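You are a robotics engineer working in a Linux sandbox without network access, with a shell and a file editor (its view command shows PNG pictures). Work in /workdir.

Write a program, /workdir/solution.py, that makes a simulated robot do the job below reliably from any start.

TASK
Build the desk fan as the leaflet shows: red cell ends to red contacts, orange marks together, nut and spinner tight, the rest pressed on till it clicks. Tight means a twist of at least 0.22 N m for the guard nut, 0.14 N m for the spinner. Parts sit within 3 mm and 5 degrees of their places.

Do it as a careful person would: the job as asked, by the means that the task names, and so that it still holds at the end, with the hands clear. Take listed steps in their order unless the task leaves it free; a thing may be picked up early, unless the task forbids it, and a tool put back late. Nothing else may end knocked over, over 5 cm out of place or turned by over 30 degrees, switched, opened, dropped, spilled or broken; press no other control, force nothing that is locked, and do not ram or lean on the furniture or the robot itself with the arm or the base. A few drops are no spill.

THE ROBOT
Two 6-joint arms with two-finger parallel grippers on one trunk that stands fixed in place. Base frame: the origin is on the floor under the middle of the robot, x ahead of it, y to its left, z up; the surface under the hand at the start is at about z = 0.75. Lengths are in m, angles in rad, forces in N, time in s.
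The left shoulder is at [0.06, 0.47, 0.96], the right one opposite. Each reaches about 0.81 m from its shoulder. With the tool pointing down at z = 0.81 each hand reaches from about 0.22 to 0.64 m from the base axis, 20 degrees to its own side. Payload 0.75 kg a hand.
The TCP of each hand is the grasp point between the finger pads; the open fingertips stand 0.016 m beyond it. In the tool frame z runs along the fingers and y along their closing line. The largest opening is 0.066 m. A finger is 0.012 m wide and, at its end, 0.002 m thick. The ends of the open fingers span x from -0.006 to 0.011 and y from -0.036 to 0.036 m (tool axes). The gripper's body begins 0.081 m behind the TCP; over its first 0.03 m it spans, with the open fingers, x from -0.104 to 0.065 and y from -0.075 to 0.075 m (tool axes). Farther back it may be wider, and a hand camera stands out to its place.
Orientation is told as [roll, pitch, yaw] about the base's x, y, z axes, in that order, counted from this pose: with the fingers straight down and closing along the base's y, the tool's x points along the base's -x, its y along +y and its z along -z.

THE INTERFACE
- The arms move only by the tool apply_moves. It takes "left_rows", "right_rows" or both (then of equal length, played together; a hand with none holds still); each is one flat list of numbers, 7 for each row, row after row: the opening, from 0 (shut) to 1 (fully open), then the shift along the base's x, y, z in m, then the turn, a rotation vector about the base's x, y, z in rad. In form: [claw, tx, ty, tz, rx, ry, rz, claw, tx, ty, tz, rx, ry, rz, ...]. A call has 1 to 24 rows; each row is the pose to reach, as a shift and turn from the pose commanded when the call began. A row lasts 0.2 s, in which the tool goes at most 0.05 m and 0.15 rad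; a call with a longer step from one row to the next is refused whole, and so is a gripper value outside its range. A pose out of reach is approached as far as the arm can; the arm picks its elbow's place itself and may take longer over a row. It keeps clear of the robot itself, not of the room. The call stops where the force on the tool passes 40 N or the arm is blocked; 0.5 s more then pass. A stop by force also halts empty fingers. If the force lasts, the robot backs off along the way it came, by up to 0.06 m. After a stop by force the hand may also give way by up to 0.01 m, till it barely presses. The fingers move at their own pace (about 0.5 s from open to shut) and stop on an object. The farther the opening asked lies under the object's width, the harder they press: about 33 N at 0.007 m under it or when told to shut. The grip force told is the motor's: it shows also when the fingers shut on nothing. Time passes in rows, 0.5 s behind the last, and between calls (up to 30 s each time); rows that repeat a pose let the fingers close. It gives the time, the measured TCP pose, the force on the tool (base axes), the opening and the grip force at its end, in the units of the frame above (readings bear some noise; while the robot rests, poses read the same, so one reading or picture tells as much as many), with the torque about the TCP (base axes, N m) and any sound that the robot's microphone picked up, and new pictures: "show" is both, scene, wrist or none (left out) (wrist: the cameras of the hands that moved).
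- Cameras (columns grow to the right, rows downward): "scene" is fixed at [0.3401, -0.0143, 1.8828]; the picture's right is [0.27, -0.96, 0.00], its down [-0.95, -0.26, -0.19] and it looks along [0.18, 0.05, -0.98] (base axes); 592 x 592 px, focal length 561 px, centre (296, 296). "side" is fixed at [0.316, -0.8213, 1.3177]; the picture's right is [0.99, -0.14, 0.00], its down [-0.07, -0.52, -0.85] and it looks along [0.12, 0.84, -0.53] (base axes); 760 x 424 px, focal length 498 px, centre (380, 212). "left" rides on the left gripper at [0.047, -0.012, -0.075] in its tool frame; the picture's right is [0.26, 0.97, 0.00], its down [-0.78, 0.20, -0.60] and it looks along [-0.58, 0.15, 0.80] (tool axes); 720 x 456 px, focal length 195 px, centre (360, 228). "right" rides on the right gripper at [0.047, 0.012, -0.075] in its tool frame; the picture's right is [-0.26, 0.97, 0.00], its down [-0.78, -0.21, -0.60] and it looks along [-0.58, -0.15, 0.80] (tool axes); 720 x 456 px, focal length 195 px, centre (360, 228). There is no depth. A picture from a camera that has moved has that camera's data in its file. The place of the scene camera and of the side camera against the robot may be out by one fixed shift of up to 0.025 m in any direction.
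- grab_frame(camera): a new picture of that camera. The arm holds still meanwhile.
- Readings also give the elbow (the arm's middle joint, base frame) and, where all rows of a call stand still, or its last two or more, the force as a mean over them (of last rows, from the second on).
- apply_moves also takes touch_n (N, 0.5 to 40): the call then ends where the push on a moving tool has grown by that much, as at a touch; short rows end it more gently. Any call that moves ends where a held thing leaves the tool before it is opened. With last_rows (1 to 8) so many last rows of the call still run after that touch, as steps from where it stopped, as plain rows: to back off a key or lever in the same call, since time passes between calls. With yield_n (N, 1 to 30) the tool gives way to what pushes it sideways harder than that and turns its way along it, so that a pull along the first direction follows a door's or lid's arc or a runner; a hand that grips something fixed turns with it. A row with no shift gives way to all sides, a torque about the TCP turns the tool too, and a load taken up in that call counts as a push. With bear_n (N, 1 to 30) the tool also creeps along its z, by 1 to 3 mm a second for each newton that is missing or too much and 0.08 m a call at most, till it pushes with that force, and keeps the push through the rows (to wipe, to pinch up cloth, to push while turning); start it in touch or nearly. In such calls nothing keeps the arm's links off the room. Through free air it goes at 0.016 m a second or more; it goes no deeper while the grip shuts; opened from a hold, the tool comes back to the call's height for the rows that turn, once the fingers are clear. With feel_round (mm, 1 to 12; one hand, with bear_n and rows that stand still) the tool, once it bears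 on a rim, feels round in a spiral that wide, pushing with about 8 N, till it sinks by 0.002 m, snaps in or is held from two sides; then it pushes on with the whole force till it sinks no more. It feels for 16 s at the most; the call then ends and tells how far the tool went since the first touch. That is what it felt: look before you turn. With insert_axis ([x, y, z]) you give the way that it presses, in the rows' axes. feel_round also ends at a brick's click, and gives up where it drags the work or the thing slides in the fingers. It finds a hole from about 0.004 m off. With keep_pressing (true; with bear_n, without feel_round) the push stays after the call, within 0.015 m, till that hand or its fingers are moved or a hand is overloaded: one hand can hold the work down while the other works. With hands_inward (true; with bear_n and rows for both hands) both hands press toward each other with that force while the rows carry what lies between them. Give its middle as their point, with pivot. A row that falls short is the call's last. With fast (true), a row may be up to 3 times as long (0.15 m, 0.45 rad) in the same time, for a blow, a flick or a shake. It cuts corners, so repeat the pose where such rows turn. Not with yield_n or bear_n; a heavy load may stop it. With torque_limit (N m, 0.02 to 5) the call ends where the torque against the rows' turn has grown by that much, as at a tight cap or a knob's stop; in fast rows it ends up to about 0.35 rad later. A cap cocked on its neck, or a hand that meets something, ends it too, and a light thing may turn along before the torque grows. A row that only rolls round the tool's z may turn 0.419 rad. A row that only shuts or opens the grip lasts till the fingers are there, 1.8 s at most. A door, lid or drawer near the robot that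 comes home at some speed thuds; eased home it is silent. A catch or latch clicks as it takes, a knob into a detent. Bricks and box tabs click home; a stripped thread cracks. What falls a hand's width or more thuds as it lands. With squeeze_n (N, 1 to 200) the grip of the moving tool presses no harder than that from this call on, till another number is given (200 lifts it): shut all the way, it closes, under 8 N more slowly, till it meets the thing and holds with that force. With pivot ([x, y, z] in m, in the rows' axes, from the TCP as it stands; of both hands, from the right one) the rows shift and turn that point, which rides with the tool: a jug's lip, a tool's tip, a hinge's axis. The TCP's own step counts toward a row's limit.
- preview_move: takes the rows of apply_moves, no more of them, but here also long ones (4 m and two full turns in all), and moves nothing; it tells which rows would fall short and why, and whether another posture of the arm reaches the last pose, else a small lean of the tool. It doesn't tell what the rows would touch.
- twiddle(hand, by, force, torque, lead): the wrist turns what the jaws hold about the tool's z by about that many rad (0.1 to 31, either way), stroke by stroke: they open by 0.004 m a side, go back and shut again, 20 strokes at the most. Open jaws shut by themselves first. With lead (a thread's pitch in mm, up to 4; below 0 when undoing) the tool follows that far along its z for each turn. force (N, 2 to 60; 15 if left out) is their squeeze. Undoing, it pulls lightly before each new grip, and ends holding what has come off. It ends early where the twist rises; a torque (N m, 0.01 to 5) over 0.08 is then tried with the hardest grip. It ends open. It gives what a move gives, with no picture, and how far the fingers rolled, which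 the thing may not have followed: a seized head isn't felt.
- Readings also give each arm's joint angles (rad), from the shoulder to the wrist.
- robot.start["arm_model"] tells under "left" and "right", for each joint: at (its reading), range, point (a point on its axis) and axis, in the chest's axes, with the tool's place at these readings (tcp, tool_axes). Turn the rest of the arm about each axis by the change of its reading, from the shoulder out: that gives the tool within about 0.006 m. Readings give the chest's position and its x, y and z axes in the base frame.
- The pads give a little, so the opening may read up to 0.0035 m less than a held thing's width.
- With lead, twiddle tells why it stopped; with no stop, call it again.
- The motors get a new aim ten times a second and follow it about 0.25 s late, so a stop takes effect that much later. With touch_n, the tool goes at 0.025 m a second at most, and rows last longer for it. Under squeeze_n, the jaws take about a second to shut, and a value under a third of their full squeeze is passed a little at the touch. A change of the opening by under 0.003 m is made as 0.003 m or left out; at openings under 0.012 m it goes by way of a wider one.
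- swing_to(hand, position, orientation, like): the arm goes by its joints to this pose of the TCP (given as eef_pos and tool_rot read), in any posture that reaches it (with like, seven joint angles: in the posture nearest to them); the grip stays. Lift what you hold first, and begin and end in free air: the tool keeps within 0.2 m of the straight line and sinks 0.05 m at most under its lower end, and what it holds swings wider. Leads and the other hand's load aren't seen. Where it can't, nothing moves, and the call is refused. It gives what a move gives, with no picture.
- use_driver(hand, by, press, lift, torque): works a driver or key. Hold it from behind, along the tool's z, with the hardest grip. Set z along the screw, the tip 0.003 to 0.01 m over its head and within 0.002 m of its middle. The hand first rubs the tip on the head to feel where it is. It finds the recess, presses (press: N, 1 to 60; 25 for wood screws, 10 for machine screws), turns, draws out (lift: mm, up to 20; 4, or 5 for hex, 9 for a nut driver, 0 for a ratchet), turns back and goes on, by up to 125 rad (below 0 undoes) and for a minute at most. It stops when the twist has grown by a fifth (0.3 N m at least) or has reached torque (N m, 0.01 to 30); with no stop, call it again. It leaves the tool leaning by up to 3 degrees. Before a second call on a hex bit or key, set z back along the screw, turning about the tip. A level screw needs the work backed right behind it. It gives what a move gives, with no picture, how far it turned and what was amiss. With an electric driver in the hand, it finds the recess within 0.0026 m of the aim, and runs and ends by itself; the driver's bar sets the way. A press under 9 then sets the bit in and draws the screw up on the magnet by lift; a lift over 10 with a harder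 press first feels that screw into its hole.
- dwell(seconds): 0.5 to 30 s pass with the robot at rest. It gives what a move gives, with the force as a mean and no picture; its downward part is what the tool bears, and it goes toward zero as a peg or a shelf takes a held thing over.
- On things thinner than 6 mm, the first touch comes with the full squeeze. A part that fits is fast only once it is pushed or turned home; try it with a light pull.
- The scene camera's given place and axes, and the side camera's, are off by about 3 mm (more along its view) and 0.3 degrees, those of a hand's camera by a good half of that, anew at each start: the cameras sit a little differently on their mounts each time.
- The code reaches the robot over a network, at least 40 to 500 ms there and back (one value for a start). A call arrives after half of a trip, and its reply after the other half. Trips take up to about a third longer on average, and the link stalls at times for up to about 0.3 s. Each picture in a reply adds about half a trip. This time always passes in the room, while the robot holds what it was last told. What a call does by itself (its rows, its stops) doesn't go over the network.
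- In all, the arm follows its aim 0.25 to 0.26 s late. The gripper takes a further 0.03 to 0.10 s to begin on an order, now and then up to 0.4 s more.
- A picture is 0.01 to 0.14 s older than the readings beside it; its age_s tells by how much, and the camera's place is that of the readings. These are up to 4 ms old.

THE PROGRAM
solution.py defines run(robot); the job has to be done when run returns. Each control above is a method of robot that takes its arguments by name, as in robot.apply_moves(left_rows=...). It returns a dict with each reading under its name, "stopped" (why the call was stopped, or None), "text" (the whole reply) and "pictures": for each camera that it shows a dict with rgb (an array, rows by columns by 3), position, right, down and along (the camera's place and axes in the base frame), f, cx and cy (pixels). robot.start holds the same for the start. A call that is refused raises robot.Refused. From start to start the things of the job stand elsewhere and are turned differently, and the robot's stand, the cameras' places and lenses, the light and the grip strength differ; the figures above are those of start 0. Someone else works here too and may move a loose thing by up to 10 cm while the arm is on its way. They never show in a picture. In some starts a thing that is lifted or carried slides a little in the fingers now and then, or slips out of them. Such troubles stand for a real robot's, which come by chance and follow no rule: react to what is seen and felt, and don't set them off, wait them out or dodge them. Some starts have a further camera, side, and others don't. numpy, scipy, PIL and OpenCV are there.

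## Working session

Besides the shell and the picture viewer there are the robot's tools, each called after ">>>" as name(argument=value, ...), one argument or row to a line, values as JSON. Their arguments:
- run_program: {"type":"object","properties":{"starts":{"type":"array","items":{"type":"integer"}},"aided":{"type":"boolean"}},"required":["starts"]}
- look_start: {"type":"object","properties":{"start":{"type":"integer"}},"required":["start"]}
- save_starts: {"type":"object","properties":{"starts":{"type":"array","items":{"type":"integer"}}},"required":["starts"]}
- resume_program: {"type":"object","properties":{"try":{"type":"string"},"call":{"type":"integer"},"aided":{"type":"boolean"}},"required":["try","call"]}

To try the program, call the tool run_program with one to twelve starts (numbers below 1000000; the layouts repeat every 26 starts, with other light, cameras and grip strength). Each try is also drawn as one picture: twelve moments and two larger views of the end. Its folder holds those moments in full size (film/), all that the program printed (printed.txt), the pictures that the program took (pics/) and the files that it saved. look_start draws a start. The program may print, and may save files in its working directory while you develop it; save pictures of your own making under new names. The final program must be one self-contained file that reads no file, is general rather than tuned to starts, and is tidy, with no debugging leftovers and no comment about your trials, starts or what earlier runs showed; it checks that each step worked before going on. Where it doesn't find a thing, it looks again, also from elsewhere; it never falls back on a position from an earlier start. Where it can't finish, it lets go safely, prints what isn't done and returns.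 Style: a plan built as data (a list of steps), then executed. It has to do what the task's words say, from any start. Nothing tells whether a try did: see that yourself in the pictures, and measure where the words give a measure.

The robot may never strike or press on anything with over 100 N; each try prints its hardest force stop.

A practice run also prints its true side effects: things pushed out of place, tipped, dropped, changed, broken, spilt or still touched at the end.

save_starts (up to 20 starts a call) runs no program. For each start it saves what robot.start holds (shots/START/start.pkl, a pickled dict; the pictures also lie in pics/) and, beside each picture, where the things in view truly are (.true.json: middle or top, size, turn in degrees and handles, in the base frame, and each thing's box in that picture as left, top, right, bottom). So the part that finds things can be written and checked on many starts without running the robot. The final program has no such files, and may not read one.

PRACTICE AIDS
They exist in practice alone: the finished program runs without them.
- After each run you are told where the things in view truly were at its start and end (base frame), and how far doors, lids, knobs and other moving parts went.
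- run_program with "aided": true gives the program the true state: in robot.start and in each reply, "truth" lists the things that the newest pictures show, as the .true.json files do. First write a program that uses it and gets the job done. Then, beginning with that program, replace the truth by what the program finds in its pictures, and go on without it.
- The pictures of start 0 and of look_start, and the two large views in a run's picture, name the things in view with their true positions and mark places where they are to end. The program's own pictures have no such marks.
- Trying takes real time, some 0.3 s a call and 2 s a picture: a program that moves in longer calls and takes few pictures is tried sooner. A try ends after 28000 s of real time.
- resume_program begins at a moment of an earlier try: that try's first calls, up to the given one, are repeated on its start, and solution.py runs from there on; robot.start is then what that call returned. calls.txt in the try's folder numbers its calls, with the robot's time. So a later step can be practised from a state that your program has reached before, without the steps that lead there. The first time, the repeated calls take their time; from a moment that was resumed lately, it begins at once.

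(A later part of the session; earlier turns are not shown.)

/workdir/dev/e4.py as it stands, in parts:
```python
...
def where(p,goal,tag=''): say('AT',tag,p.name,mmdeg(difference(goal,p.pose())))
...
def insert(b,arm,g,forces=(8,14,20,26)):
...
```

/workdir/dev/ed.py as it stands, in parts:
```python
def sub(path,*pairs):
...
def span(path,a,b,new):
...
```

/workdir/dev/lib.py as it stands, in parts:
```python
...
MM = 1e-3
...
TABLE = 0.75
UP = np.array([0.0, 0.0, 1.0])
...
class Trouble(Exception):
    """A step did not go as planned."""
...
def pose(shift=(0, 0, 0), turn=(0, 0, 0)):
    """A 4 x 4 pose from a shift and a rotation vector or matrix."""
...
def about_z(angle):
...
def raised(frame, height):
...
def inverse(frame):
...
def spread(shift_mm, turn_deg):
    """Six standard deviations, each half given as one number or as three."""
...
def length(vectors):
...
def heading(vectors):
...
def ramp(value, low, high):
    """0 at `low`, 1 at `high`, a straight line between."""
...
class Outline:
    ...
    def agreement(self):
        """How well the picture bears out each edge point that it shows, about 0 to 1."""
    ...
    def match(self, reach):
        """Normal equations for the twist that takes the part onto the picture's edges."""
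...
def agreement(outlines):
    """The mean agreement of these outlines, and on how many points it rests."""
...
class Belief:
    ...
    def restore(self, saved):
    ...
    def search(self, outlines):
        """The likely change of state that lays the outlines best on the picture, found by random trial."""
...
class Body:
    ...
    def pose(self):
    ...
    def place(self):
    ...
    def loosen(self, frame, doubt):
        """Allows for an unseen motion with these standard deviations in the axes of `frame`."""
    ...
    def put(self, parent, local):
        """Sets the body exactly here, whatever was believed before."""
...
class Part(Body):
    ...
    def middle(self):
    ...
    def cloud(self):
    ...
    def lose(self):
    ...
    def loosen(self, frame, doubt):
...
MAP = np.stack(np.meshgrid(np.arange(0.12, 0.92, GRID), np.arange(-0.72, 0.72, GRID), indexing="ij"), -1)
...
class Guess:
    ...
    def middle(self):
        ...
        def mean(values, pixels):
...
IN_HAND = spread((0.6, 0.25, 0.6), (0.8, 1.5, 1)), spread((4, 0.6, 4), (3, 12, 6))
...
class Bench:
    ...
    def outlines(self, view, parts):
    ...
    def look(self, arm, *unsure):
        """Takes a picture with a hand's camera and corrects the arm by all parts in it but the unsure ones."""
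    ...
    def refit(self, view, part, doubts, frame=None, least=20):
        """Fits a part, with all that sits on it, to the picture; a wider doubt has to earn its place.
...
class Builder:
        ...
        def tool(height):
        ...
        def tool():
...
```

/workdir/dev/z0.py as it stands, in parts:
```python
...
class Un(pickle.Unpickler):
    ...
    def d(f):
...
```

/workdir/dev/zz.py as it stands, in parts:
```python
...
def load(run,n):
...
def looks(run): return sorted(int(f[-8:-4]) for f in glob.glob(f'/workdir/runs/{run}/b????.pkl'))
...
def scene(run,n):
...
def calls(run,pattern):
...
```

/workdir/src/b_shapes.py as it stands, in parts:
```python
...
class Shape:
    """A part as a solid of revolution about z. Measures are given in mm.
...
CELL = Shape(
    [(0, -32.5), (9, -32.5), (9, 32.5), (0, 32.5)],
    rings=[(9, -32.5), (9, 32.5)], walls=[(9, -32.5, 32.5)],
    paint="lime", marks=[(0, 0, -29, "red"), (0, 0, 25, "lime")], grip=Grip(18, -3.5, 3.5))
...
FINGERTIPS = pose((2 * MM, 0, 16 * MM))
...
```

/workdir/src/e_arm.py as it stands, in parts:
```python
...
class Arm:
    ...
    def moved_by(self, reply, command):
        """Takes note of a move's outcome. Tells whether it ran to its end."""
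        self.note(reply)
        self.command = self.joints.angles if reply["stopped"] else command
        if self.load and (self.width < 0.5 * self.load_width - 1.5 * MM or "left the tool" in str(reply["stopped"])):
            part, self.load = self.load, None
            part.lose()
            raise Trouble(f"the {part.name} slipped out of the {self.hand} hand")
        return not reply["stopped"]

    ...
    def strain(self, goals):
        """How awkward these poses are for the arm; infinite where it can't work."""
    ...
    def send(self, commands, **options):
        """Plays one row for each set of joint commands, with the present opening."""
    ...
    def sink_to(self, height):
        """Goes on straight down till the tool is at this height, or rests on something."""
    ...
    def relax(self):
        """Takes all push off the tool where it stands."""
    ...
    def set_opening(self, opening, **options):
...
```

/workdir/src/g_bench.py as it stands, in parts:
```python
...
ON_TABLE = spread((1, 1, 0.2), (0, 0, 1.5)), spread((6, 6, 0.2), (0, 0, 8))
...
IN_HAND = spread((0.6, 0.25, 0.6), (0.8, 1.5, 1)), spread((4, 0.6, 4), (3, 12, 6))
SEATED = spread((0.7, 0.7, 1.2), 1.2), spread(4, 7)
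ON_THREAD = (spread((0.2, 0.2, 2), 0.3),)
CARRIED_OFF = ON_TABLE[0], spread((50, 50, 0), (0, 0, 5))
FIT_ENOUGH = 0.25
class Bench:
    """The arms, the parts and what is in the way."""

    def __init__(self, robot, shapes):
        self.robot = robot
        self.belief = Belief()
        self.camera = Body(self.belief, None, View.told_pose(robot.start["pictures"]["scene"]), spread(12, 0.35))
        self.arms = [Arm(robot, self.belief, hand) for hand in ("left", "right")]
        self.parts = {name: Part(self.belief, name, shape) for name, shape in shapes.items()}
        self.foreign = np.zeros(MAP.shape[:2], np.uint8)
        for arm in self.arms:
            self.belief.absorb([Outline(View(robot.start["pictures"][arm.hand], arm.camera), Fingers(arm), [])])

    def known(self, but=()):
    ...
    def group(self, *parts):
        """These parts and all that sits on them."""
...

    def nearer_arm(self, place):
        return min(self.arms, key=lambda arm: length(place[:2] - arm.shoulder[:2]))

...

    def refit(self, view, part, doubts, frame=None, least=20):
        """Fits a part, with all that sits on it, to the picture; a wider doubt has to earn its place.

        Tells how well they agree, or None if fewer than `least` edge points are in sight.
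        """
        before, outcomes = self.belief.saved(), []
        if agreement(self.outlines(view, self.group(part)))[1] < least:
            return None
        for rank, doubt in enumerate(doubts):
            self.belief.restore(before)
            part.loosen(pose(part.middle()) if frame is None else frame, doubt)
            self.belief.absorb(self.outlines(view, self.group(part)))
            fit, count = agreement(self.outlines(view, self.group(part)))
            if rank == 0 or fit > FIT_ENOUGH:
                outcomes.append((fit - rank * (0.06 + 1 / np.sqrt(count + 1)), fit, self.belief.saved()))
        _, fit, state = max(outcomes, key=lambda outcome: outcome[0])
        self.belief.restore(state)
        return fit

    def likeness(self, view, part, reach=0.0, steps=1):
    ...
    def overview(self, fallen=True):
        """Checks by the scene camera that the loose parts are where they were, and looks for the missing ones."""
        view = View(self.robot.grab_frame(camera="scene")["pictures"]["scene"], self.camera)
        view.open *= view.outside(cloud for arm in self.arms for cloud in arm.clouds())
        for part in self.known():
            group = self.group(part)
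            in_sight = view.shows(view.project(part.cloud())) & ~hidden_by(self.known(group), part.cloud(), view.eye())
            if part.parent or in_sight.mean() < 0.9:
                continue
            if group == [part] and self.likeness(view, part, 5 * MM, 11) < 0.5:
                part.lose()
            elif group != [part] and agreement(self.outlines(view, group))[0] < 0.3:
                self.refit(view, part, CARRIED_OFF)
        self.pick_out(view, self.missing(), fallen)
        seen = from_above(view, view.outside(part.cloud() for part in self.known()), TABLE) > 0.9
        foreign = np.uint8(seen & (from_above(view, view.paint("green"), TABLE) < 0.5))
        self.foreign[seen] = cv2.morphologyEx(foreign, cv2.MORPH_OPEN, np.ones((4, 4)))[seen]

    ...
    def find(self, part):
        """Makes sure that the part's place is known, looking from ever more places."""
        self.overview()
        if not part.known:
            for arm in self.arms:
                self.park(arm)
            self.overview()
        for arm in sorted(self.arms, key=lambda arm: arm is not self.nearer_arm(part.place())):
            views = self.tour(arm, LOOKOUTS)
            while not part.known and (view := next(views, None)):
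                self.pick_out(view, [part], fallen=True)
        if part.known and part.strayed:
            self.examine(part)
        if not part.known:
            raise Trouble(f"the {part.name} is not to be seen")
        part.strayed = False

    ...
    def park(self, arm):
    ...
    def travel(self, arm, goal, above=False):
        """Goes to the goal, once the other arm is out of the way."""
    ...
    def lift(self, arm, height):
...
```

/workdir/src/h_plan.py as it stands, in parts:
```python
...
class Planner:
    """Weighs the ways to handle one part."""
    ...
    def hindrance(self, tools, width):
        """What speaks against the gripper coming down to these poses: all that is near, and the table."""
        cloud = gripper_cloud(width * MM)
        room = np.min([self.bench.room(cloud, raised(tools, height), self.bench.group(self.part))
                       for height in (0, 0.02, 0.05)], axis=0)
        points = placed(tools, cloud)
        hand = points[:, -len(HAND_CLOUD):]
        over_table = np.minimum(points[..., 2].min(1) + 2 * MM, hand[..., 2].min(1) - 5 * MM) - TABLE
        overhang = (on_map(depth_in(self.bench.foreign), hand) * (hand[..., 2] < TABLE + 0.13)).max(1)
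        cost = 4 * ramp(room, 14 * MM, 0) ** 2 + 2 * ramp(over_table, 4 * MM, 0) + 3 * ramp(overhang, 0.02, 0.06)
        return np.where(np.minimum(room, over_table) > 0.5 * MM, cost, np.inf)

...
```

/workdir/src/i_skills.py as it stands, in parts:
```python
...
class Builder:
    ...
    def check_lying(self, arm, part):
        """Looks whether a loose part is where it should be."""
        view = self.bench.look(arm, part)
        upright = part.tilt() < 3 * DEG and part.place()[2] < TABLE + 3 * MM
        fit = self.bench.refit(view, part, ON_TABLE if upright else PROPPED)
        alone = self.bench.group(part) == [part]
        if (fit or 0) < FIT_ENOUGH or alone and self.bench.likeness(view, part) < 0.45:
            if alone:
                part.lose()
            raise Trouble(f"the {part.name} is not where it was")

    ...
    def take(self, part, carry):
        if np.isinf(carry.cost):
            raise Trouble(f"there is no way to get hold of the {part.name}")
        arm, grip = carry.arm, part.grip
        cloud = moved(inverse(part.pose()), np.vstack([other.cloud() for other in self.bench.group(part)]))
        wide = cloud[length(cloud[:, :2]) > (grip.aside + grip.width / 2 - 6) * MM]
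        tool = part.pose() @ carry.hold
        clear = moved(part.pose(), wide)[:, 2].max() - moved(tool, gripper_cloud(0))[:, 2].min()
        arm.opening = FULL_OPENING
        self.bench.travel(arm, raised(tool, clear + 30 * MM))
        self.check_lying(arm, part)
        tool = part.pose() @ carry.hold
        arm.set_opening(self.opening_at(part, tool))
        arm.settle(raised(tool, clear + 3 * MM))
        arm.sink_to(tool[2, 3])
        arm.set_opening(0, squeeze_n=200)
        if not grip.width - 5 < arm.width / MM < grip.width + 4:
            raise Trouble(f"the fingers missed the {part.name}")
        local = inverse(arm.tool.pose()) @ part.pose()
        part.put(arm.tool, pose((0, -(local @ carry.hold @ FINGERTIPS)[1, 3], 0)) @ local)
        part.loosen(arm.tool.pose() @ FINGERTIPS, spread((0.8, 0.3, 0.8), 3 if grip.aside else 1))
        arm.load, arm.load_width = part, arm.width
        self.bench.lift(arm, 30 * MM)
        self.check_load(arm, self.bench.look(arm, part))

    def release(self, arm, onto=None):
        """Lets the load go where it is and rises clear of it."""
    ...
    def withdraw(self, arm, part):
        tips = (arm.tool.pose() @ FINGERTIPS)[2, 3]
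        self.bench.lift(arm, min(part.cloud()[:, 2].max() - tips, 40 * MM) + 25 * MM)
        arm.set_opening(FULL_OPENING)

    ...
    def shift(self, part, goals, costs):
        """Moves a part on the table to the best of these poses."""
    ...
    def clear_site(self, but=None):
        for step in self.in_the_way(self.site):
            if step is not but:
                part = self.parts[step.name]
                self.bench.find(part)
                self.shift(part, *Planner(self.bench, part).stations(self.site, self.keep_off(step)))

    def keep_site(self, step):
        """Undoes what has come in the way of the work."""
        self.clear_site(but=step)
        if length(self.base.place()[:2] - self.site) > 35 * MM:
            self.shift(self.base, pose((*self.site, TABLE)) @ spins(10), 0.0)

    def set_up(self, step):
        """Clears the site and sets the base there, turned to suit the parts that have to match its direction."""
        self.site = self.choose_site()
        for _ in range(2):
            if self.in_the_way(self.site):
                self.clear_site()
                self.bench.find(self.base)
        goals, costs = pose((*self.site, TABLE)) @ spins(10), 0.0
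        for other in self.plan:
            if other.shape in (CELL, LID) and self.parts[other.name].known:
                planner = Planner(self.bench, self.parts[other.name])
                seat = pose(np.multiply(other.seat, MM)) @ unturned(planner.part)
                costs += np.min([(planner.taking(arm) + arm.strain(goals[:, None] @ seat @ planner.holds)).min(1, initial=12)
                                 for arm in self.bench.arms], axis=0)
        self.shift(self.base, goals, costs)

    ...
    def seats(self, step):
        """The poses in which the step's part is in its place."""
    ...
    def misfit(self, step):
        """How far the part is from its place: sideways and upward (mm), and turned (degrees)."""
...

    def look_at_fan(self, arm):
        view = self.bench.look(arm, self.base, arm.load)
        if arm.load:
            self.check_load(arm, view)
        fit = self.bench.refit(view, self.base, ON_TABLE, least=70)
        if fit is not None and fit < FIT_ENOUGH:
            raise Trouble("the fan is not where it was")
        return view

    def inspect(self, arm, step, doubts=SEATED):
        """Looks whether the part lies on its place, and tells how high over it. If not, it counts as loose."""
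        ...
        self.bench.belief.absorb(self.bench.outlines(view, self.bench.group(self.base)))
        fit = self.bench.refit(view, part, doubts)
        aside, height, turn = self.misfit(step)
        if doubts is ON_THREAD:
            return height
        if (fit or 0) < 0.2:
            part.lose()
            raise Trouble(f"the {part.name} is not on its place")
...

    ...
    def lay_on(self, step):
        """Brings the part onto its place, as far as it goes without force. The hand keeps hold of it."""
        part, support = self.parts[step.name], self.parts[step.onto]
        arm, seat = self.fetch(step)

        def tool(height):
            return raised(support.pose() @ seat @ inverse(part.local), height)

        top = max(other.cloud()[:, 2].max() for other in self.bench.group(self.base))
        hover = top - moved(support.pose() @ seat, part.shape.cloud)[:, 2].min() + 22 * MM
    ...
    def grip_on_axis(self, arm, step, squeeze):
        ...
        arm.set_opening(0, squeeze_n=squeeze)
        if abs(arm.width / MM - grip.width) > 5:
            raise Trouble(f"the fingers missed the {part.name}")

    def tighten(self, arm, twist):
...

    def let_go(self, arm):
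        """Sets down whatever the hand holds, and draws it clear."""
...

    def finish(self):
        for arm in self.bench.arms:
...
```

View /tmp/a.png

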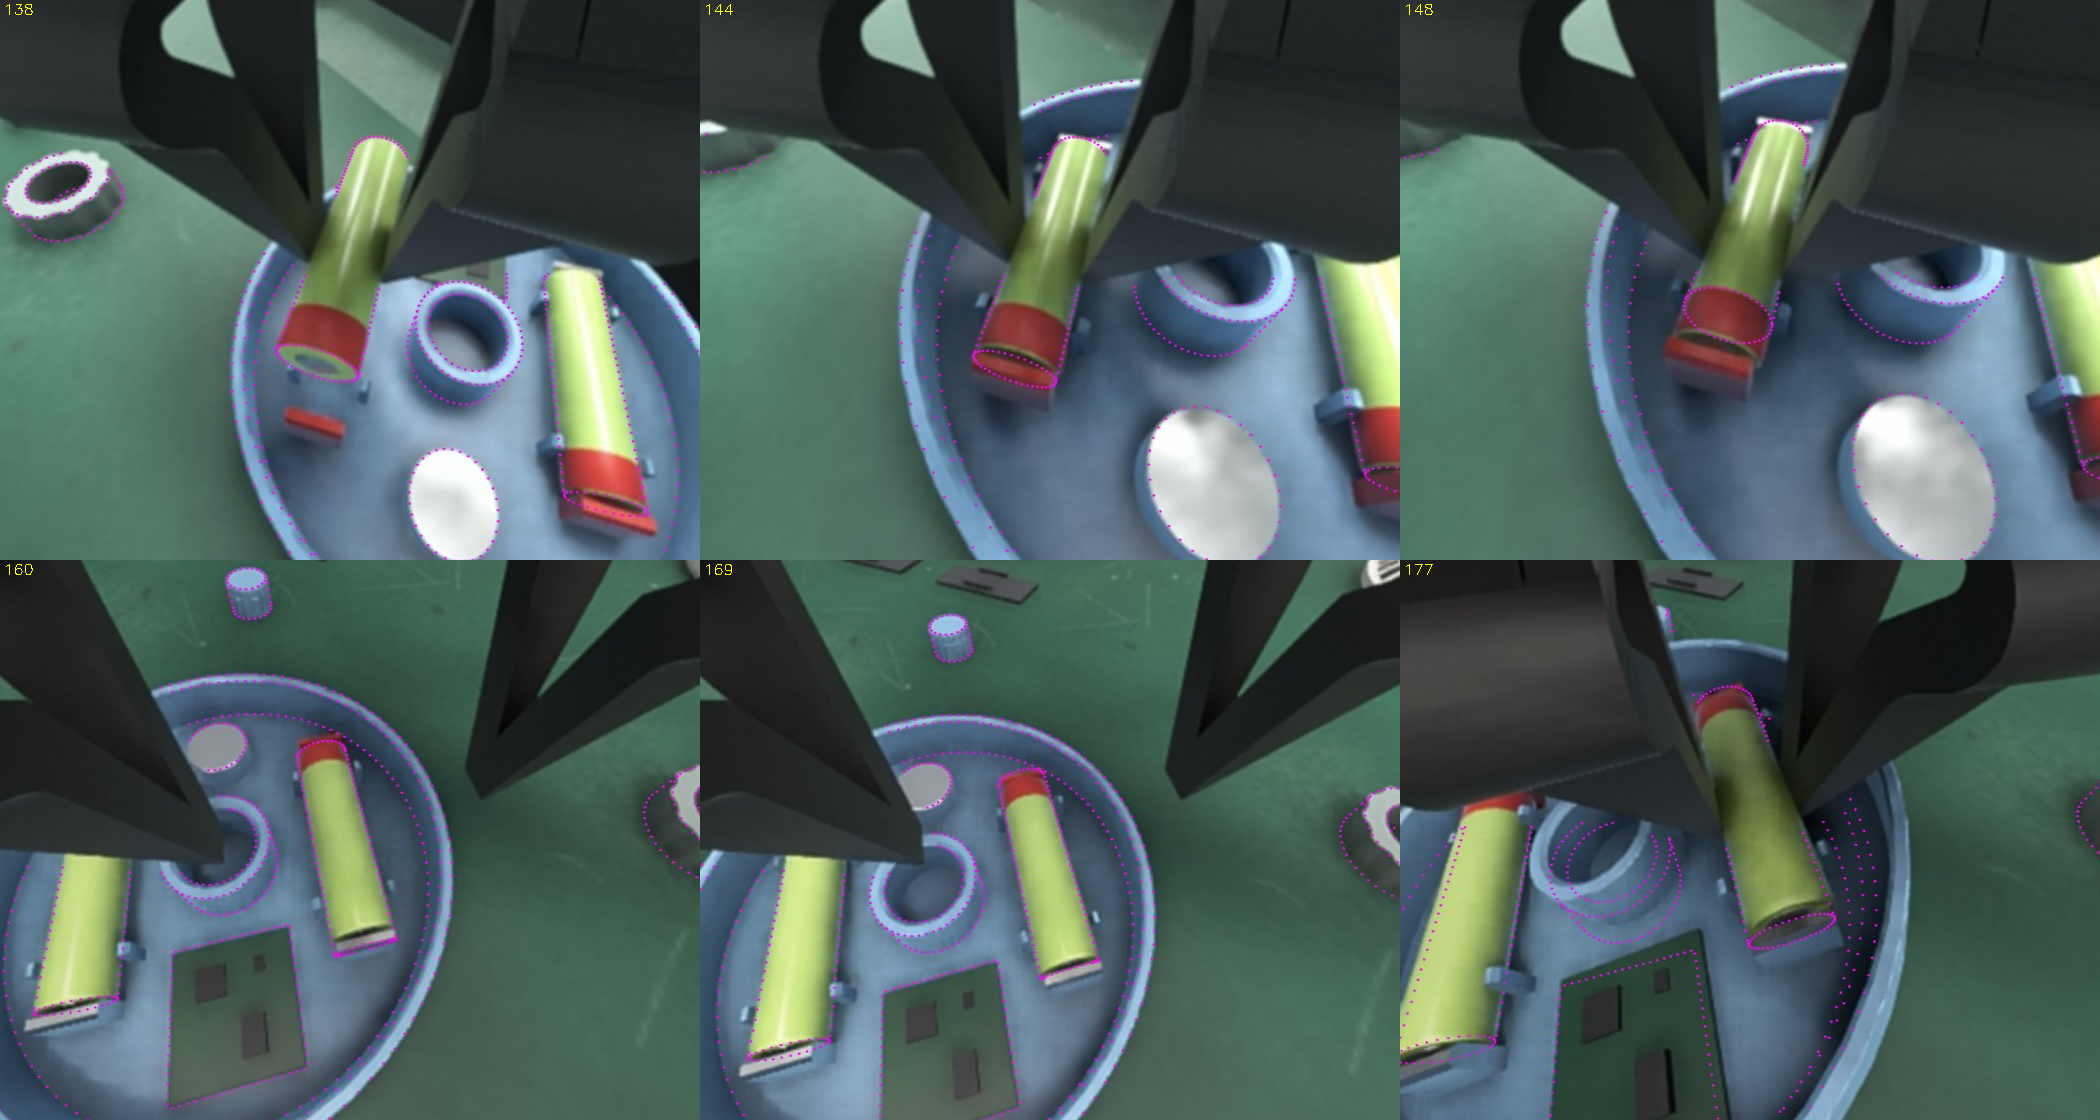

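```bash
cd /workdir && dev/R 041_start118 88 92 | cut -c1-260; dev/R 041_start118 261 281 | cut -c1-240; dev/M 041_start118 91 264 266 f273 275 278
```

```text
88 swing_to -> p=[427.2,299.4,769.6] F=[2.3,-1.1,3.9] Mz=-0.07 w=32.0 g=0.1 
89 l=(1,[0,0,0,0,0,0,0]) squeeze_n=200 -> p=[426.6,299.6,768.8] F=[-4.8,1.6,3.5] Mz=0.06 w=16.7 g=33.1 
90 l=(3,[0,7.1,-1.9,44.4,-0.5,-1.8,-0.2]) -> p=[426.8,300.1,799] F=[-1.9,0.4,-9.2] Mz=0.03 w=16.7 g=32.7 
 # tool moved [0.3 -0.2 0. -0.1 -0.1 0. ]
 # refit cell1 0.81 116 [-0.2 0.2 0.1 1. -0.5 0.1] vs truth [2.4 -8.2 -0. ]
 # look 91 cell1:81 lid:58 cap:76
92 l=(24,[0,-165.4,-335.6,9.5,1.7,0.5,-142.5]) -> p=[407.2,172.7,815.4] F=[5.4,-4.9,0.6] Mz=-0.03 w=0.0 g=26.0 {'stopped': 'stopped in row 9 (left hand): the held thing left the tool; the commanded po
 @ 92 TROUBLE the first cell slipped out of the left hand
261 swing_to -> p=[343.4,-287.2,818.1] F=[0.9,0.5,4.2] Mz=-0.08 w=66.0 g=0.0 
262 swing_to -> p=[341.5,-291,811.6] F=[0.3,-0.4,3.4] Mz=-0.06 w=66.0 g=0.1 
 # settled [-0. -0.7 -0.5 -0.2 -0. -0.1]
263 swing_to -> p=[342,-290.7,787.3] F=[2.3,1.4,4.1] Mz=-0.06 w=66.0 g=0.1 
264 r=(1,[0,0,0,0,0,0,0]) squeeze_n=200 -> p=[342.2,-290.9,787] F=[-3.6,-2.2,5.7] Mz=0.07 w=52.4 g=33.3 
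265 r=(3,[0,6.6,3.8,40.4,0.5,-1.5,-0.1]) -> p=[342.5,-291.4,818.1] F=[-0.4,0.7,-8.2] Mz=-0.01 w=43.2 g=0.0 
 # tool moved [0.6 -0.4 0.1 -0.1 -0. 0. ]
 @ 266 refit pod 0.37 177 [-0.7 -1.4 -22.4 3.1 -0.6 -0. ] vs truth [1.5 -9.2 7.7]
 # look 266 pod:37 nut:81 prop:74 dome:68
267 r=(17,[0,-77.7,220.5,99.7,-4.4,-0.2,28.1]) -> p=[268.6,-70.1,923.1] F=[-6.6,-11.8,-2.2] Mz=0.01 w=22.4 g=33.2 
 @ 267 TROUBLE the motor pod slipped out of the right hand
268 r=(3,[0,-1.9,-1.6,5,0.3,0,-0]) -> p=[268.2,-70.4,923.2] F=[2.7,6,-0.7] Mz=-0.03 w=22.4 g=32.8 
269 r=(1,[32.4,0,0,0,0,0,0]) -> p=[268.8,-70.2,923.2] F=[4.4,7.8,0.3] Mz=-0.04 w=32.6 g=0.1 
270 r=(5,[32.4,-0.6,-0.7,58.7,0.9,-0.4,-0.4]) -> p=[267.8,-70.8,972.7] F=[1.3,2,-5.9] Mz=0.04 w=32.6 g=0.0 
271 r=(16,[32.4,-197.4,-153,31.4,1.5,2.8,29]) -> p=[72.6,-219.8,1019.1] F=[0.4,9,1.1] Mz=-0.01 w=32.6 g=0.1 
 @ 272 overview missing ['pod'] -> ['pod']
 # look 272 base:99 lid:84 wheel:76 column:61 deep:88 nut:94 prop:93 spinner:95 dome:95 cap:87
 @ 273 adopt pod 0.61 [232.3 -147.5 777. ] tilt 90 [25.3 35.5 38. ] [(90,-26.0)]
 @ 273 overview missing ['pod'] -> []
 # look 273 base:99 lid:84 wheel:76 column:62 pod:40 deep:88 nut:94 prop:93 spinner:95 dome:95 cap:87
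274 r=(20,[66,148.7,59.1,-167.1,-0.3,0.6,-25.4]) -> p=[220.7,-163.7,855.7] F=[-0.3,0.7,4.4] Mz=-0.02 w=66.0 g=0.0 
 # tool moved [0.6 -0.6 -0.2 -0.1 0. -0. ]
 @ 275 adopt pod 0.65 [231.2 -146.5 777. ] tilt 90 [24.2 36.5 38. ] [(90,-26.0)]
 @ 275 take pod r 7.0 34/19/-29/8 > 49/0/-72/90
 # look 275 base:90 lid:89 wheel:79 column:72 pod:51 deep:71 dome:79 cap:50
276 r=(11,[66,-1.2,-5.5,-11.6,27.8,19.9,-2.3]) -> p=[217.8,-168.4,843.7] F=[1.9,-0.1,5.5] Mz=0.19 w=66.0 g=0.0 
 # tool moved [0.3 -0.2 -0.6 0. 0.1 -0.1]
 # refit pod 0.58 223 [-0.1 0.8 -0.1 0.8 -0.4 -0. ] vs truth [24. 37.3 37.9]
 # look 277 base:84 lid:86 wheel:83 column:66 pod:58 deep:69 cap:46
278 r=(1,[66,0,0,0,0,0,0]) -> p=[217.7,-168.5,843.5] F=[1.1,0.4,4.5] Mz=0.17 w=66.0 g=0.0 
279 swing_to -> p=[220.3,-161.9,830.1] F=[2,0.9,4.9] Mz=0.21 w=66.0 g=0.0 
280 swing_to -> p=[218.9,-164,823.4] F=[1.9,1.3,4.7] Mz=0.22 w=66.0 g=0.0 
 @ 280 REFUSED swing_to it found no way there; nothing moved
281 r=(3,[66,1.6,3.1,5,0.6,-0.6,0.3]) -> p=[218.6,-165.1,822.8] F=[-0.7,-1.1,-3.8] Mz=-0.15 w=66.0 g=0.0 [ WARN:0@0.042] global loadsave.cpp:275 findDecoder imread_('/workdir/runs/041_start118/v0264.jpg'): can't open/read file: check file path/integrity
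Traceback (most recent call last):
  File "/workdir/dev/M", line 7, in <module>
    im=cv2.imread(f"{d}/v{int(n.lstrip('f')):04d}.jpg")[...,::-1]
       ~~~~~~~~~~~~~~~~~~~~~~~~~~~~~~~~~~~~~~~~~~~~~~~~^^^^^^^^^^
TypeError: 'NoneType' object is not subscriptable
```

View /tmp/a.png

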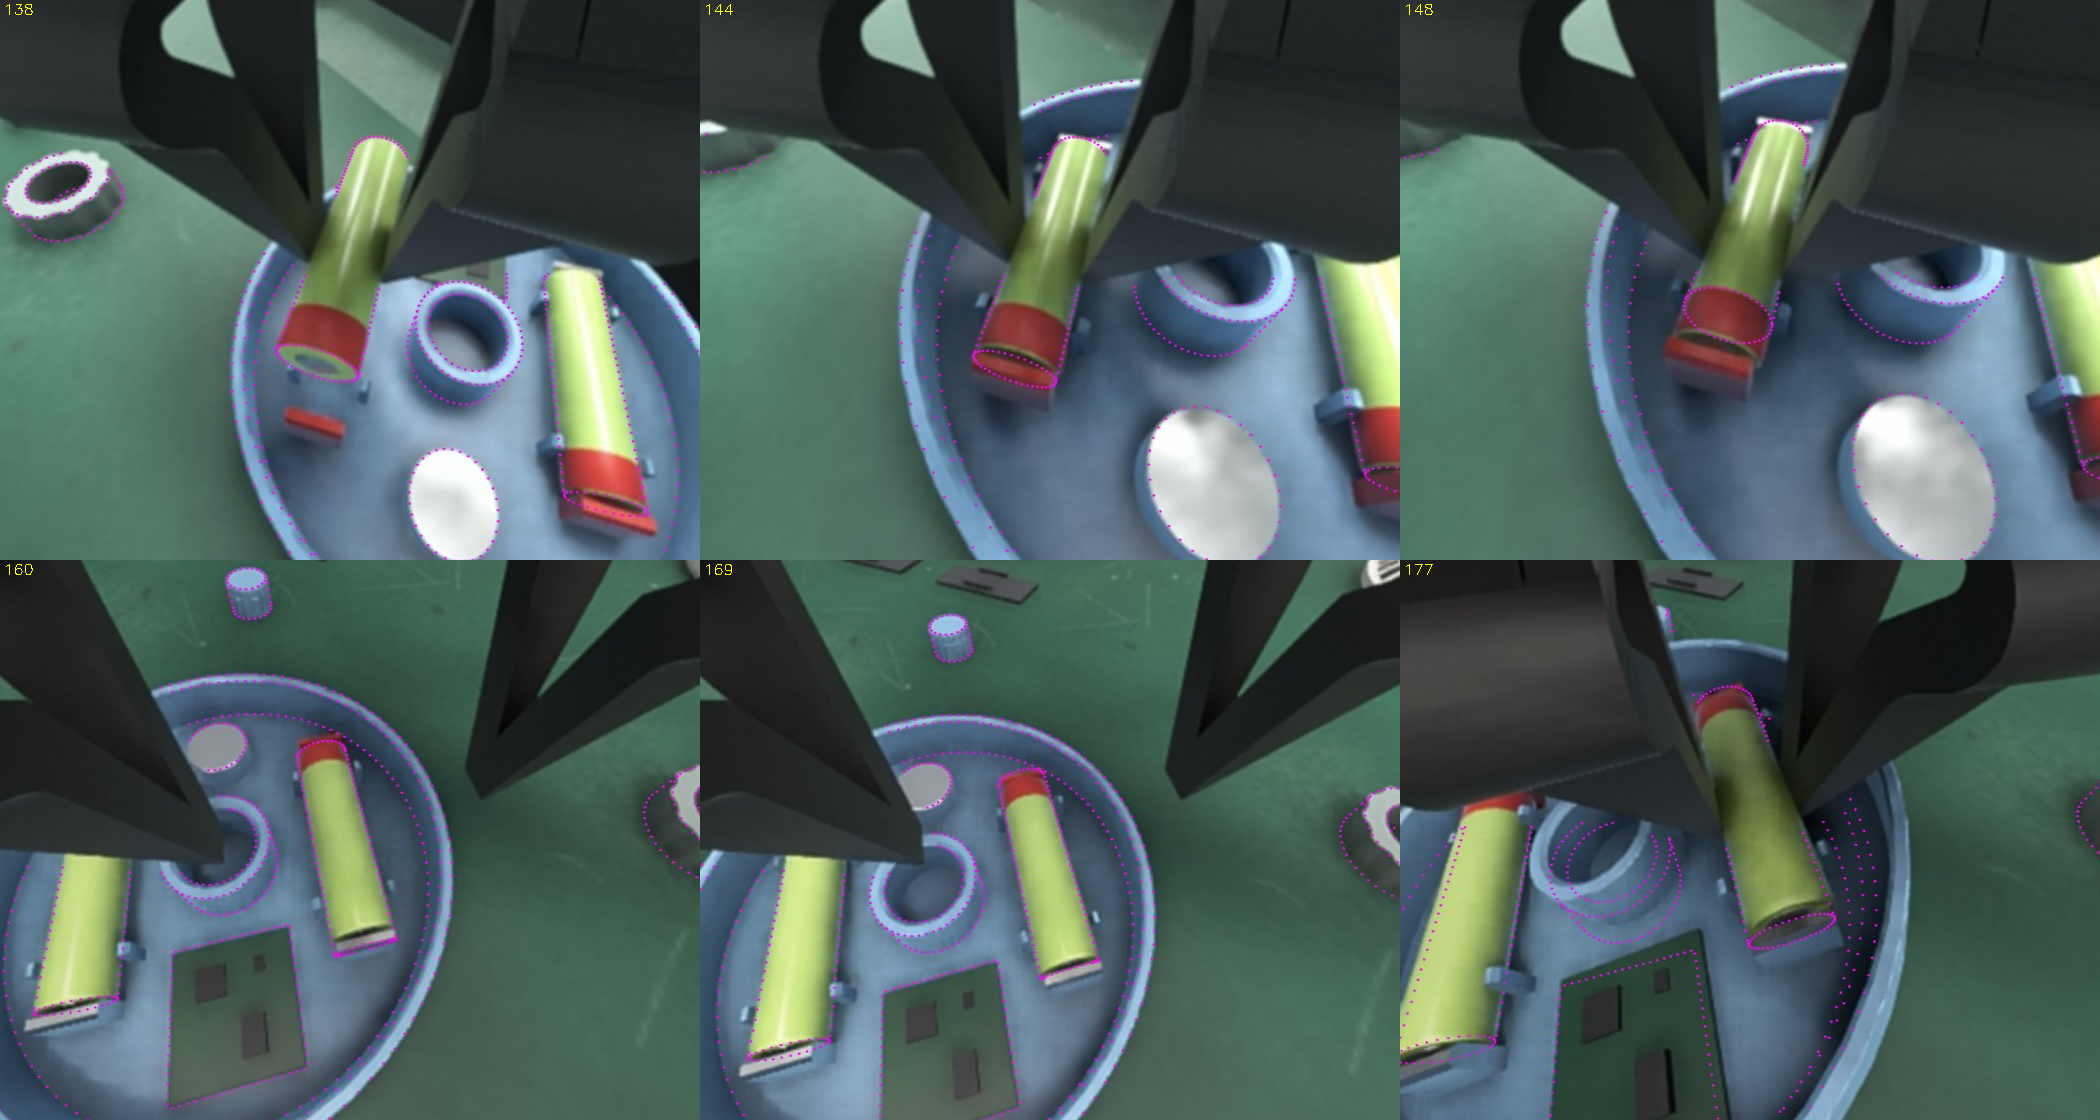

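```bash
cd /workdir && cat > dev/fits.py <<'E'
import re,sys,glob,numpy as np,collections
np.set_printoptions(precision=2,suppress=True,linewidth=200)
D=collections.defaultdict(list)
for p in sys.argv[1:]:
  for f in glob.glob(f'/workdir/runs/{p}*/log.txt'):
    last=None; held=False
    for l in open(f):
        m=re.search(r' g=([\d.]+)',l)
        if m: held=float(m[1])>10
        m=re.search(r'refit (\w+) (-?[\d.]+) (\d+)',l)
        if m: last=float(m[2]); D[m[1],'hand' if held else 'lying'].append(last)
        m=re.search(r'inspect (\w+) \[(.*?)\]',l)
        if m:
            D[m[1],'seat'].append(D[m[1],'lying'].pop())
            if 'snap' in l: D[m[1],'h'].append(float(m[2].split()[1]))
for k in dict.fromkeys(k[0] for k in D): print(f'{k:8s}',*[f'{w} {np.percentile(D[k,w],[0,10,50] if w!="h" else [0,50,90,100])}' for w in('lying','hand','seat','h') if D[k,w]])
E
python dev/fits.py 040 041; cd dev; cat > t21.py <<'E'
from zz import *
for z in (-25.5,-25,-24.5,-24,-23.5,-23,-22.5):
  out=[]
  for run in ['041_start%d'%s for s in (110,112,113,114,121,124)]:
    n0=calls(run,'take cell1')[-1]; L=[n for n in looks(run) if n>n0]
    b,a=scene(run,L[1]); w=b.parts['first cell']; v=b.look(a,w); b.refit(v,w,IN_HAND,a.tool.pose()@FINGERTIPS)
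    w.shape=Shape(CELL.profile/MM,rings=[(9,z)]); out.append(agreement(b.outlines(v,[w]))[0]*100)
  print(z,np.array(out))
E
python t21.py
```

```text
column   lying [0.57 0.66 0.72] hand [0.47 0.52 0.59] seat [0.52 0.63 0.69] h [-1.9 -0.6 -0.4  0.1]
pod      lying [0.37 0.61 0.71] hand [0.49 0.55 0.59] seat [0.64 0.65 0.67] h [-2.6  -1.3  -0.97 -0.3 ]
base     lying [0.   0.55 0.61] hand [0.   0.72 0.81]
cell1    lying [0.77 0.79 0.83] hand [0.44 0.62 0.7 ] seat [0.64 0.66 0.76] h [-2.3  0.2  1.4  2.1]
cell2    lying [0.75 0.76 0.81] hand [0.53 0.6  0.69] seat [0.62 0.71 0.75] h [-1.3   0.05  1.01  1.8 ]
lid      lying [0.69 0.75 0.81] hand [0.31 0.68 0.77] seat [0.71 0.73 0.77] h [-0.5  -0.2   0.18  0.3 ]
wheel    lying [0.   0.66 0.74] hand [0.33 0.41 0.55] seat [0.58 0.62 0.69] h [-5.   -2.15 -0.31  0.3 ]
deep     lying [0.74 0.76 0.82] hand [0.55 0.65 0.71] seat [0.65 0.7  0.77]
nut      lying [0.42 0.48 0.71] hand [0.27 0.33 0.42] seat [0.38 0.43 0.47]
spinner  lying [0.61 0.63 0.66] hand [0.3  0.33 0.41] seat [0.21 0.3  0.39]
prop     lying [0.87 0.88 0.91] hand [0.61 0.67 0.72] seat [0.74 0.75 0.76]
dome     lying [0.63 0.68 0.72] hand [0.51 0.52 0.6 ] seat [0.61 0.67 0.74] h [-0.7  -0.5  -0.19 -0.1 ]
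cap      lying [0.81 0.81 0.85] hand [0.39 0.49 0.56] seat [0.51 0.53 0.58] h [-0.6   0.45  1.75  1.8 ]
-25.5 [18.3 14.6 37.7 -0.1 24.7 11.7]
-25 [28.6 14.8 51.7 20.1 41.8 24.7]
-24.5 [54.7 34.1 63.1 59.5 58.1 58.6]
-24 [82.2 69.4 71.4 85.6 71.3 85.1]
-23.5 [89.  85.4 74.5 71.6 74.6 83.8]
-23 [68.6 63.8 63.3 34.6 63.9 53.9]
-22.5 [33.4 29.6 42.2 14.  37.7 21.2]
```

```bash
cd /workdir && cat > dev/slides.py <<'E'
import re,sys,glob,numpy as np
for p in sys.argv[1:]:
  for f in sorted(glob.glob(f'/workdir/runs/{p}*/log.txt')):
    held=False; k=0; out=[]; takes=0; n=0; touched=False
    for l in open(f):
        m=re.match(r'(\d+) t=.* g=([\d.]+)',l)
        if m: held=float(m[2])>10; n=m[1]
        if ' take ' in l: k=0; takes+=1; name=l.split()[3]; touched=False
        if 'settled' in l and k: touched=True
        m=re.search(r'refit (\w+) (-?[\d.]+) (\d+) \[(.*?)\]',l)
        if m and held and m[1]==name:
            k+=1; d=np.array(m[4].split(),float)
            if np.linalg.norm(d[:3])>2.8 or np.linalg.norm(d[3:])>5.5: out.append(f'{n}:{name}#{k}{"T"*touched} {d.round().astype(int).tolist()}'.replace(', ',','))
        if 'slipped' in l: out.append(n+':SLIP')
    if out: print(f.split('/')[-2],takes,*out)
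E
python dev/slides.py 038 039 040 041 | cut -c1-260; grep -l "left the tool" runs/*/log.txt runs/*/printed.txt 2>/dev/null | tr '\n' ' '
```

```text
039_start57 12 323:SLIP
040_start0 11 307:deep#1 [-1,-3,0,0,0,0]
040_start52 14 101:base#1 [-2,-2,0,0,0,-3] 239:wheel#3T [-5,-2,0,-5,15,0]
040_start53 12 64:base#1 [-4,-1,-1,1,0,-4] 149:lid#2 [2,0,5,-5,8,1] 151:lid#3 [-4,-2,-2,-8,18,6] 176:base#1 [-3,3,0,0,0,-4]
040_start56 11 314:deep#1 [3,4,0,0,0,0]
040_start63 10 61:base#1 [1,-4,-2,0,1,-3]
040_start68 11 90:base#1 [2,-2,-1,0,0,-2] 93:base#2 [0,0,-6,1,0,0] 306:deep#1 [-4,-5,0,0,0,0]
040_start71 10 293:deep#1 [-3,-2,-1,0,0,0]
040_start73 10 65:base#2 [0,0,-6,0,0,0]
041_start110 15 299:deep#1 [-3,-2,0,0,0,0]
041_start112 14 288:deep#1 [1,4,0,0,0,0]
041_start113 15 90:base#1 [-3,-1,-1,1,0,-3] 268:pod#2 [0,0,-5,0,0,0] 299:deep#1 [0,6,0,0,0,0]
041_start114 14 282:deep#1 [-1,7,0,0,0,0]
041_start116 16 86:base#1 [-3,-3,0,0,0,-4] 306:deep#1 [1,4,-1,0,1,0]
041_start118 15 92:SLIP 267:SLIP
041_start119 5 62:base#1 [2,-5,-1,0,1,-5] 134:cell2#1 [2,-1,-2,-1,-1,0] 147:cell2#4T [-5,-4,6,6,-7,2]
041_start121 15 276:deep#1 [0,4,0,0,0,0]
041_start124 14 261:deep#4T [1,2,4,2,-2,0] 530:base#1 [2,2,0,0,-1,0]
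041_start128 15 292:deep#2 [0,0,-3,1,0,0]
runs/020_start0/log.txt runs/039_start57/log.txt runs/041_start118/log.txt 
```

```bash
cd /workdir && python - <<'E'
import sys; sys.path.insert(0,'dev'); from ed import *
sub('src/b_shapes.py',("rings=[(9, -32.5), (9, 32.5)]","rings=[(9, -32.5), (9, -23.6), (9, 32.5)]"))
sub('src/e_arm.py',
("""        if self.load and (self.width < 0.5 * self.load_width - 1.5 * MM or "left the tool" in str(reply["stopped"])):
            part, self.load = self.load, None
            part.lose()
            raise Trouble(f"the {part.name} slipped out of the {self.hand} hand")
""","""        if self.load and (self.width < self.load_width - 4 * MM or "left the tool" in str(reply["stopped"])):
            self.load_width = 0.0
            raise Trouble(f"the {self.load.name} slipped in the {self.hand} hand")
"""))
sub('src/g_bench.py',
("SEATED = spread((0.7, 0.7, 1.2), 1.2), spread(4, 7)\nON_THREAD = (spread((0.2, 0.2, 2), 0.3),)",
 "SEATED = spread((0.5, 0.5, 2), 1.2), spread(4, 7)\nON_THREAD = (spread((0.2, 0.2, 2), 0.3),)"),
("""        self.foreign = np.zeros(MAP.shape[:2], np.uint8)
""","""        self.foreign = np.zeros(MAP.shape[:2], np.uint8)
        self.mishaps = []
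"""),
('''    """The arms, the parts and what is in the way."""''','''    """The arms, the parts and what is in the way.

    foreign: where MAP is covered by other things than table and parts;
    mishaps: poses of a tool in which the present step has gone wrong.
    """'''),
("""    def nearer_arm(self""","""    def cloud_of(self, part):
        return np.vstack([other.cloud() for other in self.group(part)])

    def mislay(self, part):
        \"\"\"Gives up a part's place. The partly built fan is not searched for, but fitted anew from where it was.\"\"\"
        if self.group(part) == [part]:
            part.lose()
        else:
            part.put(None, pose((*part.place()[:2], TABLE), heading(part.pose()[:3, 0]) * UP))
            part.loosen(part.pose(), ON_TABLE[1])

    def nearer_arm(self"""),
("""    def refit(self, view, part, doubts, frame=None, least=20):
        \"\"\"Fits a part, with all that sits on it, to the picture; a wider doubt has to earn its place.

""","""    def refit(self, view, part, doubts, frame=None, least=20, expected=None):
        \"\"\"Fits a part, with all that sits on it, to the picture; a wider doubt has to earn its place.

        The first doubt is about the `expected` pose in the part's parent, if one is given.
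"""),
("""            self.belief.restore(before)
            part.loosen(""","""            self.belief.restore(before)
            if rank == 0 and expected is not None:
                part.put(part.parent, expected)
            part.loosen("""),
("""            if part.parent or in_sight.mean() < 0.9:
                continue
""","""            if part.parent or part.middle()[2] > TABLE + part.shape.extent or in_sight.mean() < 0.9:
                continue
"""),
("""elif group != [part] and agreement(self.outlines(view, group))[0] < 0.3:""","""elif group != [part] and agreement(self.outlines(view, group))[0] < 0.4:"""),
("""        self.overview()
        if not part.known:
            for arm in self.arms:
""","""        if not part.known:
            for arm in self.arms:
"""),
)
sub('src/h_plan.py',
("""        return np.where(np.minimum(room, over_table)""","""        for mishap in self.bench.mishaps:
            apart = tools - mishap
            cost += 3 * ramp(length(length(apart[:, :3, :3])), 0.9, 0.2) * (length(apart[:, :3, 3]) < 0.1)
        return np.where(np.minimum(room, over_table)"""),
("all that is near, and the table.","all that is near, and earlier mishaps."))
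sub('src/i_skills.py',
("""        alone = self.bench.group(part) == [part]
        if (fit or 0) < FIT_ENOUGH or alone and self.bench.likeness(view, part) < 0.45:
            if alone:
                part.lose()
""","""        if (fit or 0) < FIT_ENOUGH or self.bench.group(part) == [part] and self.bench.likeness(view, part) < 0.45:
            self.bench.mislay(part)
"""),
("""        if np.isinf(carry.cost):
            raise Trouble(f"there is no way to get hold of the {part.name}")
""","""        if np.isinf(carry.cost):
            self.bench.mislay(part)
            raise Trouble(f"there is no way to get hold of the {part.name}")
"""),
("np.vstack([other.cloud() for other in self.bench.group(part)]))","self.bench.cloud_of(part))"),
("min(part.cloud()[:, 2].max() - tips, 40 * MM) + 25 * MM","np.clip(self.bench.cloud_of(part)[:, 2].max() - tips, 0, 40 * MM) + 25 * MM"),
("max(other.cloud()[:, 2].max() for other in self.bench.group(self.base))","self.bench.cloud_of(self.base)[:, 2].max()"),
("""                self.bench.find(part)
                self.shift(""","""                self.bench.overview()
                self.bench.find(part)
                self.shift("""),
("""    def keep_site(self, step):
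        \"\"\"Undoes what has come in the way of the work.\"\"\"
        self.clear_site(but=step)
        if length(self.base.place()[:2] - self.site) > 35 * MM:""","""    def keep_site(self, step, leeway):
        \"\"\"Clears away what has come in the way of the work, and fetches the fan back if it has wandered.\"\"\"
        self.clear_site(but=step)
        if length(self.base.place()[:2] - self.site) > leeway:"""),
("""                self.clear_site()
                self.bench.find(self.base)""","""                self.clear_site()
                self.bench.overview()
                self.bench.find(self.base)"""),
("""    def look_at_fan(self, arm):""","""    def seated(self, step, height=0.0):
        \"\"\"The part's pose in its support when it is this high (mm) over its place, turned about its axis as it is now.\"\"\"
        seat = self.seats(step)[0]
        spin = about_z(heading((inverse(seat) @ self.parts[step.name].pose())[:3, 0]))
        return inverse(self.parts[step.onto].pose()) @ raised(seat, height * MM) @ spin

    def look_at_fan(self, arm):"""),
("""        part = self.parts[step.name]
        part.known = False
""","""        part = self.parts[step.name]
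        expected = self.seated(step, np.clip(self.misfit(step)[1], 0, step.thread[0] + 3))
        part.known = False
"""),
("fit = self.bench.refit(view, part, doubts)\n","fit = self.bench.refit(view, part, doubts, expected=expected)\n"),
("""        if (fit or 0) < 0.2:
            part.lose()""","""        if (fit or 0) < (0.15 if step.twist else 0.38):
            part.lose()"""),
("""        part, support = self.parts[step.name], self.parts[step.onto]
        seat = inverse(support.pose()) @ self.seats(step)[0]
        part.put(support, seat @ about_z(heading((inverse(seat) @ part.local)[:3, 0])))
""","""        part = self.parts[step.name]
        part.put(self.parts[step.onto], self.seated(step))
"""),
("""        if abs(arm.width / MM - grip.width) > 5:
""","""        if abs(arm.width / MM - grip.width) > 5:
            part.lose()
"""),
)
span('src/i_skills.py',"    def let_go(self, arm):","    def finish(self):",'''    def set_aside(self, arm):
        """Sets the load down on a free spot, allowing for its hanging lower than is known."""
        part = arm.load
        stations, costs = Planner(self.bench, part).stations(self.site, 0 if part is self.base else 0.14 + part.shape.radius)
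        tools = stations @ inverse(part.local)
        tool = tools[np.argmin(arm.strain(tools) + costs)]
        self.bench.lift(arm, 40 * MM)
        self.bench.travel(arm, raised(tool, 50 * MM))
        self.bench.lift(arm, -45 * MM)
        arm.sink_to(tool[2, 3])
        self.release(arm)

    def let_go(self, arm):
        """Sets down whatever the hand holds, and draws it clear."""
        part = arm.load
        if part:
            arm.load = None
            arm.send([arm.command] * 3)
            arm.load, arm.load_width = part if arm.width > 0.5 * MM else None, arm.width
        step = next((step for step in self.plan[1:] if self.parts[step.name] is arm.load), None)
        if step and np.less(self.misfit(step), (8, step.entry, 10)).all():
            return self.release(arm, self.parts[step.onto])
        if arm.load:
            self.set_aside(arm)
        if part:
            self.bench.mislay(part)
        elif arm.tool.place()[2] < 1.0:
            arm.relax()
            arm.set_opening(arm.width + 10 * MM)
            self.bench.lift(arm, 50 * MM)

    def carry_out(self, step):
        """Tries a step till it has worked, each time from what is seen then."""
        part = self.parts[step.name]
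        self.bench.mishaps.clear()
        for attempt in range(8):
            try:
                if attempt:
                    for arm in self.bench.arms:
                        self.let_go(arm)
                        self.bench.park(arm)
                self.bench.overview()
                self.bench.find(self.base)
                self.bench.find(part)
                if step.onto and not part.parent and attempt < 5:
                    self.keep_site(step, (30 if attempt > 2 else 60) * MM)
                step.action(self, step)
                return True
            except (Trouble, self.bench.robot.Refused) as trouble:
                print(f"{step.name}: {trouble}")
                self.bench.mishaps += [arm.tool.pose() for arm in self.bench.arms]
        return False

''')
E
cat dev/ed.py; grep -n "def finish" -B4 -A3 src/i_skills.py
```

```text
def sub(path,*pairs):
    path='/workdir/'+path; s=open(path).read()
    for a,b in pairs:
        assert s.count(a)==1,(path,a,s.count(a)); s=s.replace(a,b)
    open(path,'w').write(s)
def span(path,a,b,new):
    path='/workdir/'+path; s=open(path).read(); i=s.index(a); j=s.index(b,i+1) if b else len(s)
    open(path,'w').write(s[:i]+new+s[j:])
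452-                print(f"{step.name}: {trouble}")
453-                self.bench.mishaps += [arm.tool.pose() for arm in self.bench.arms]
454-        return False
455-
456:    def finish(self):
457-        for arm in self.bench.arms:
458-            for action in (self.let_go, self.bench.park):
459-                try:
```

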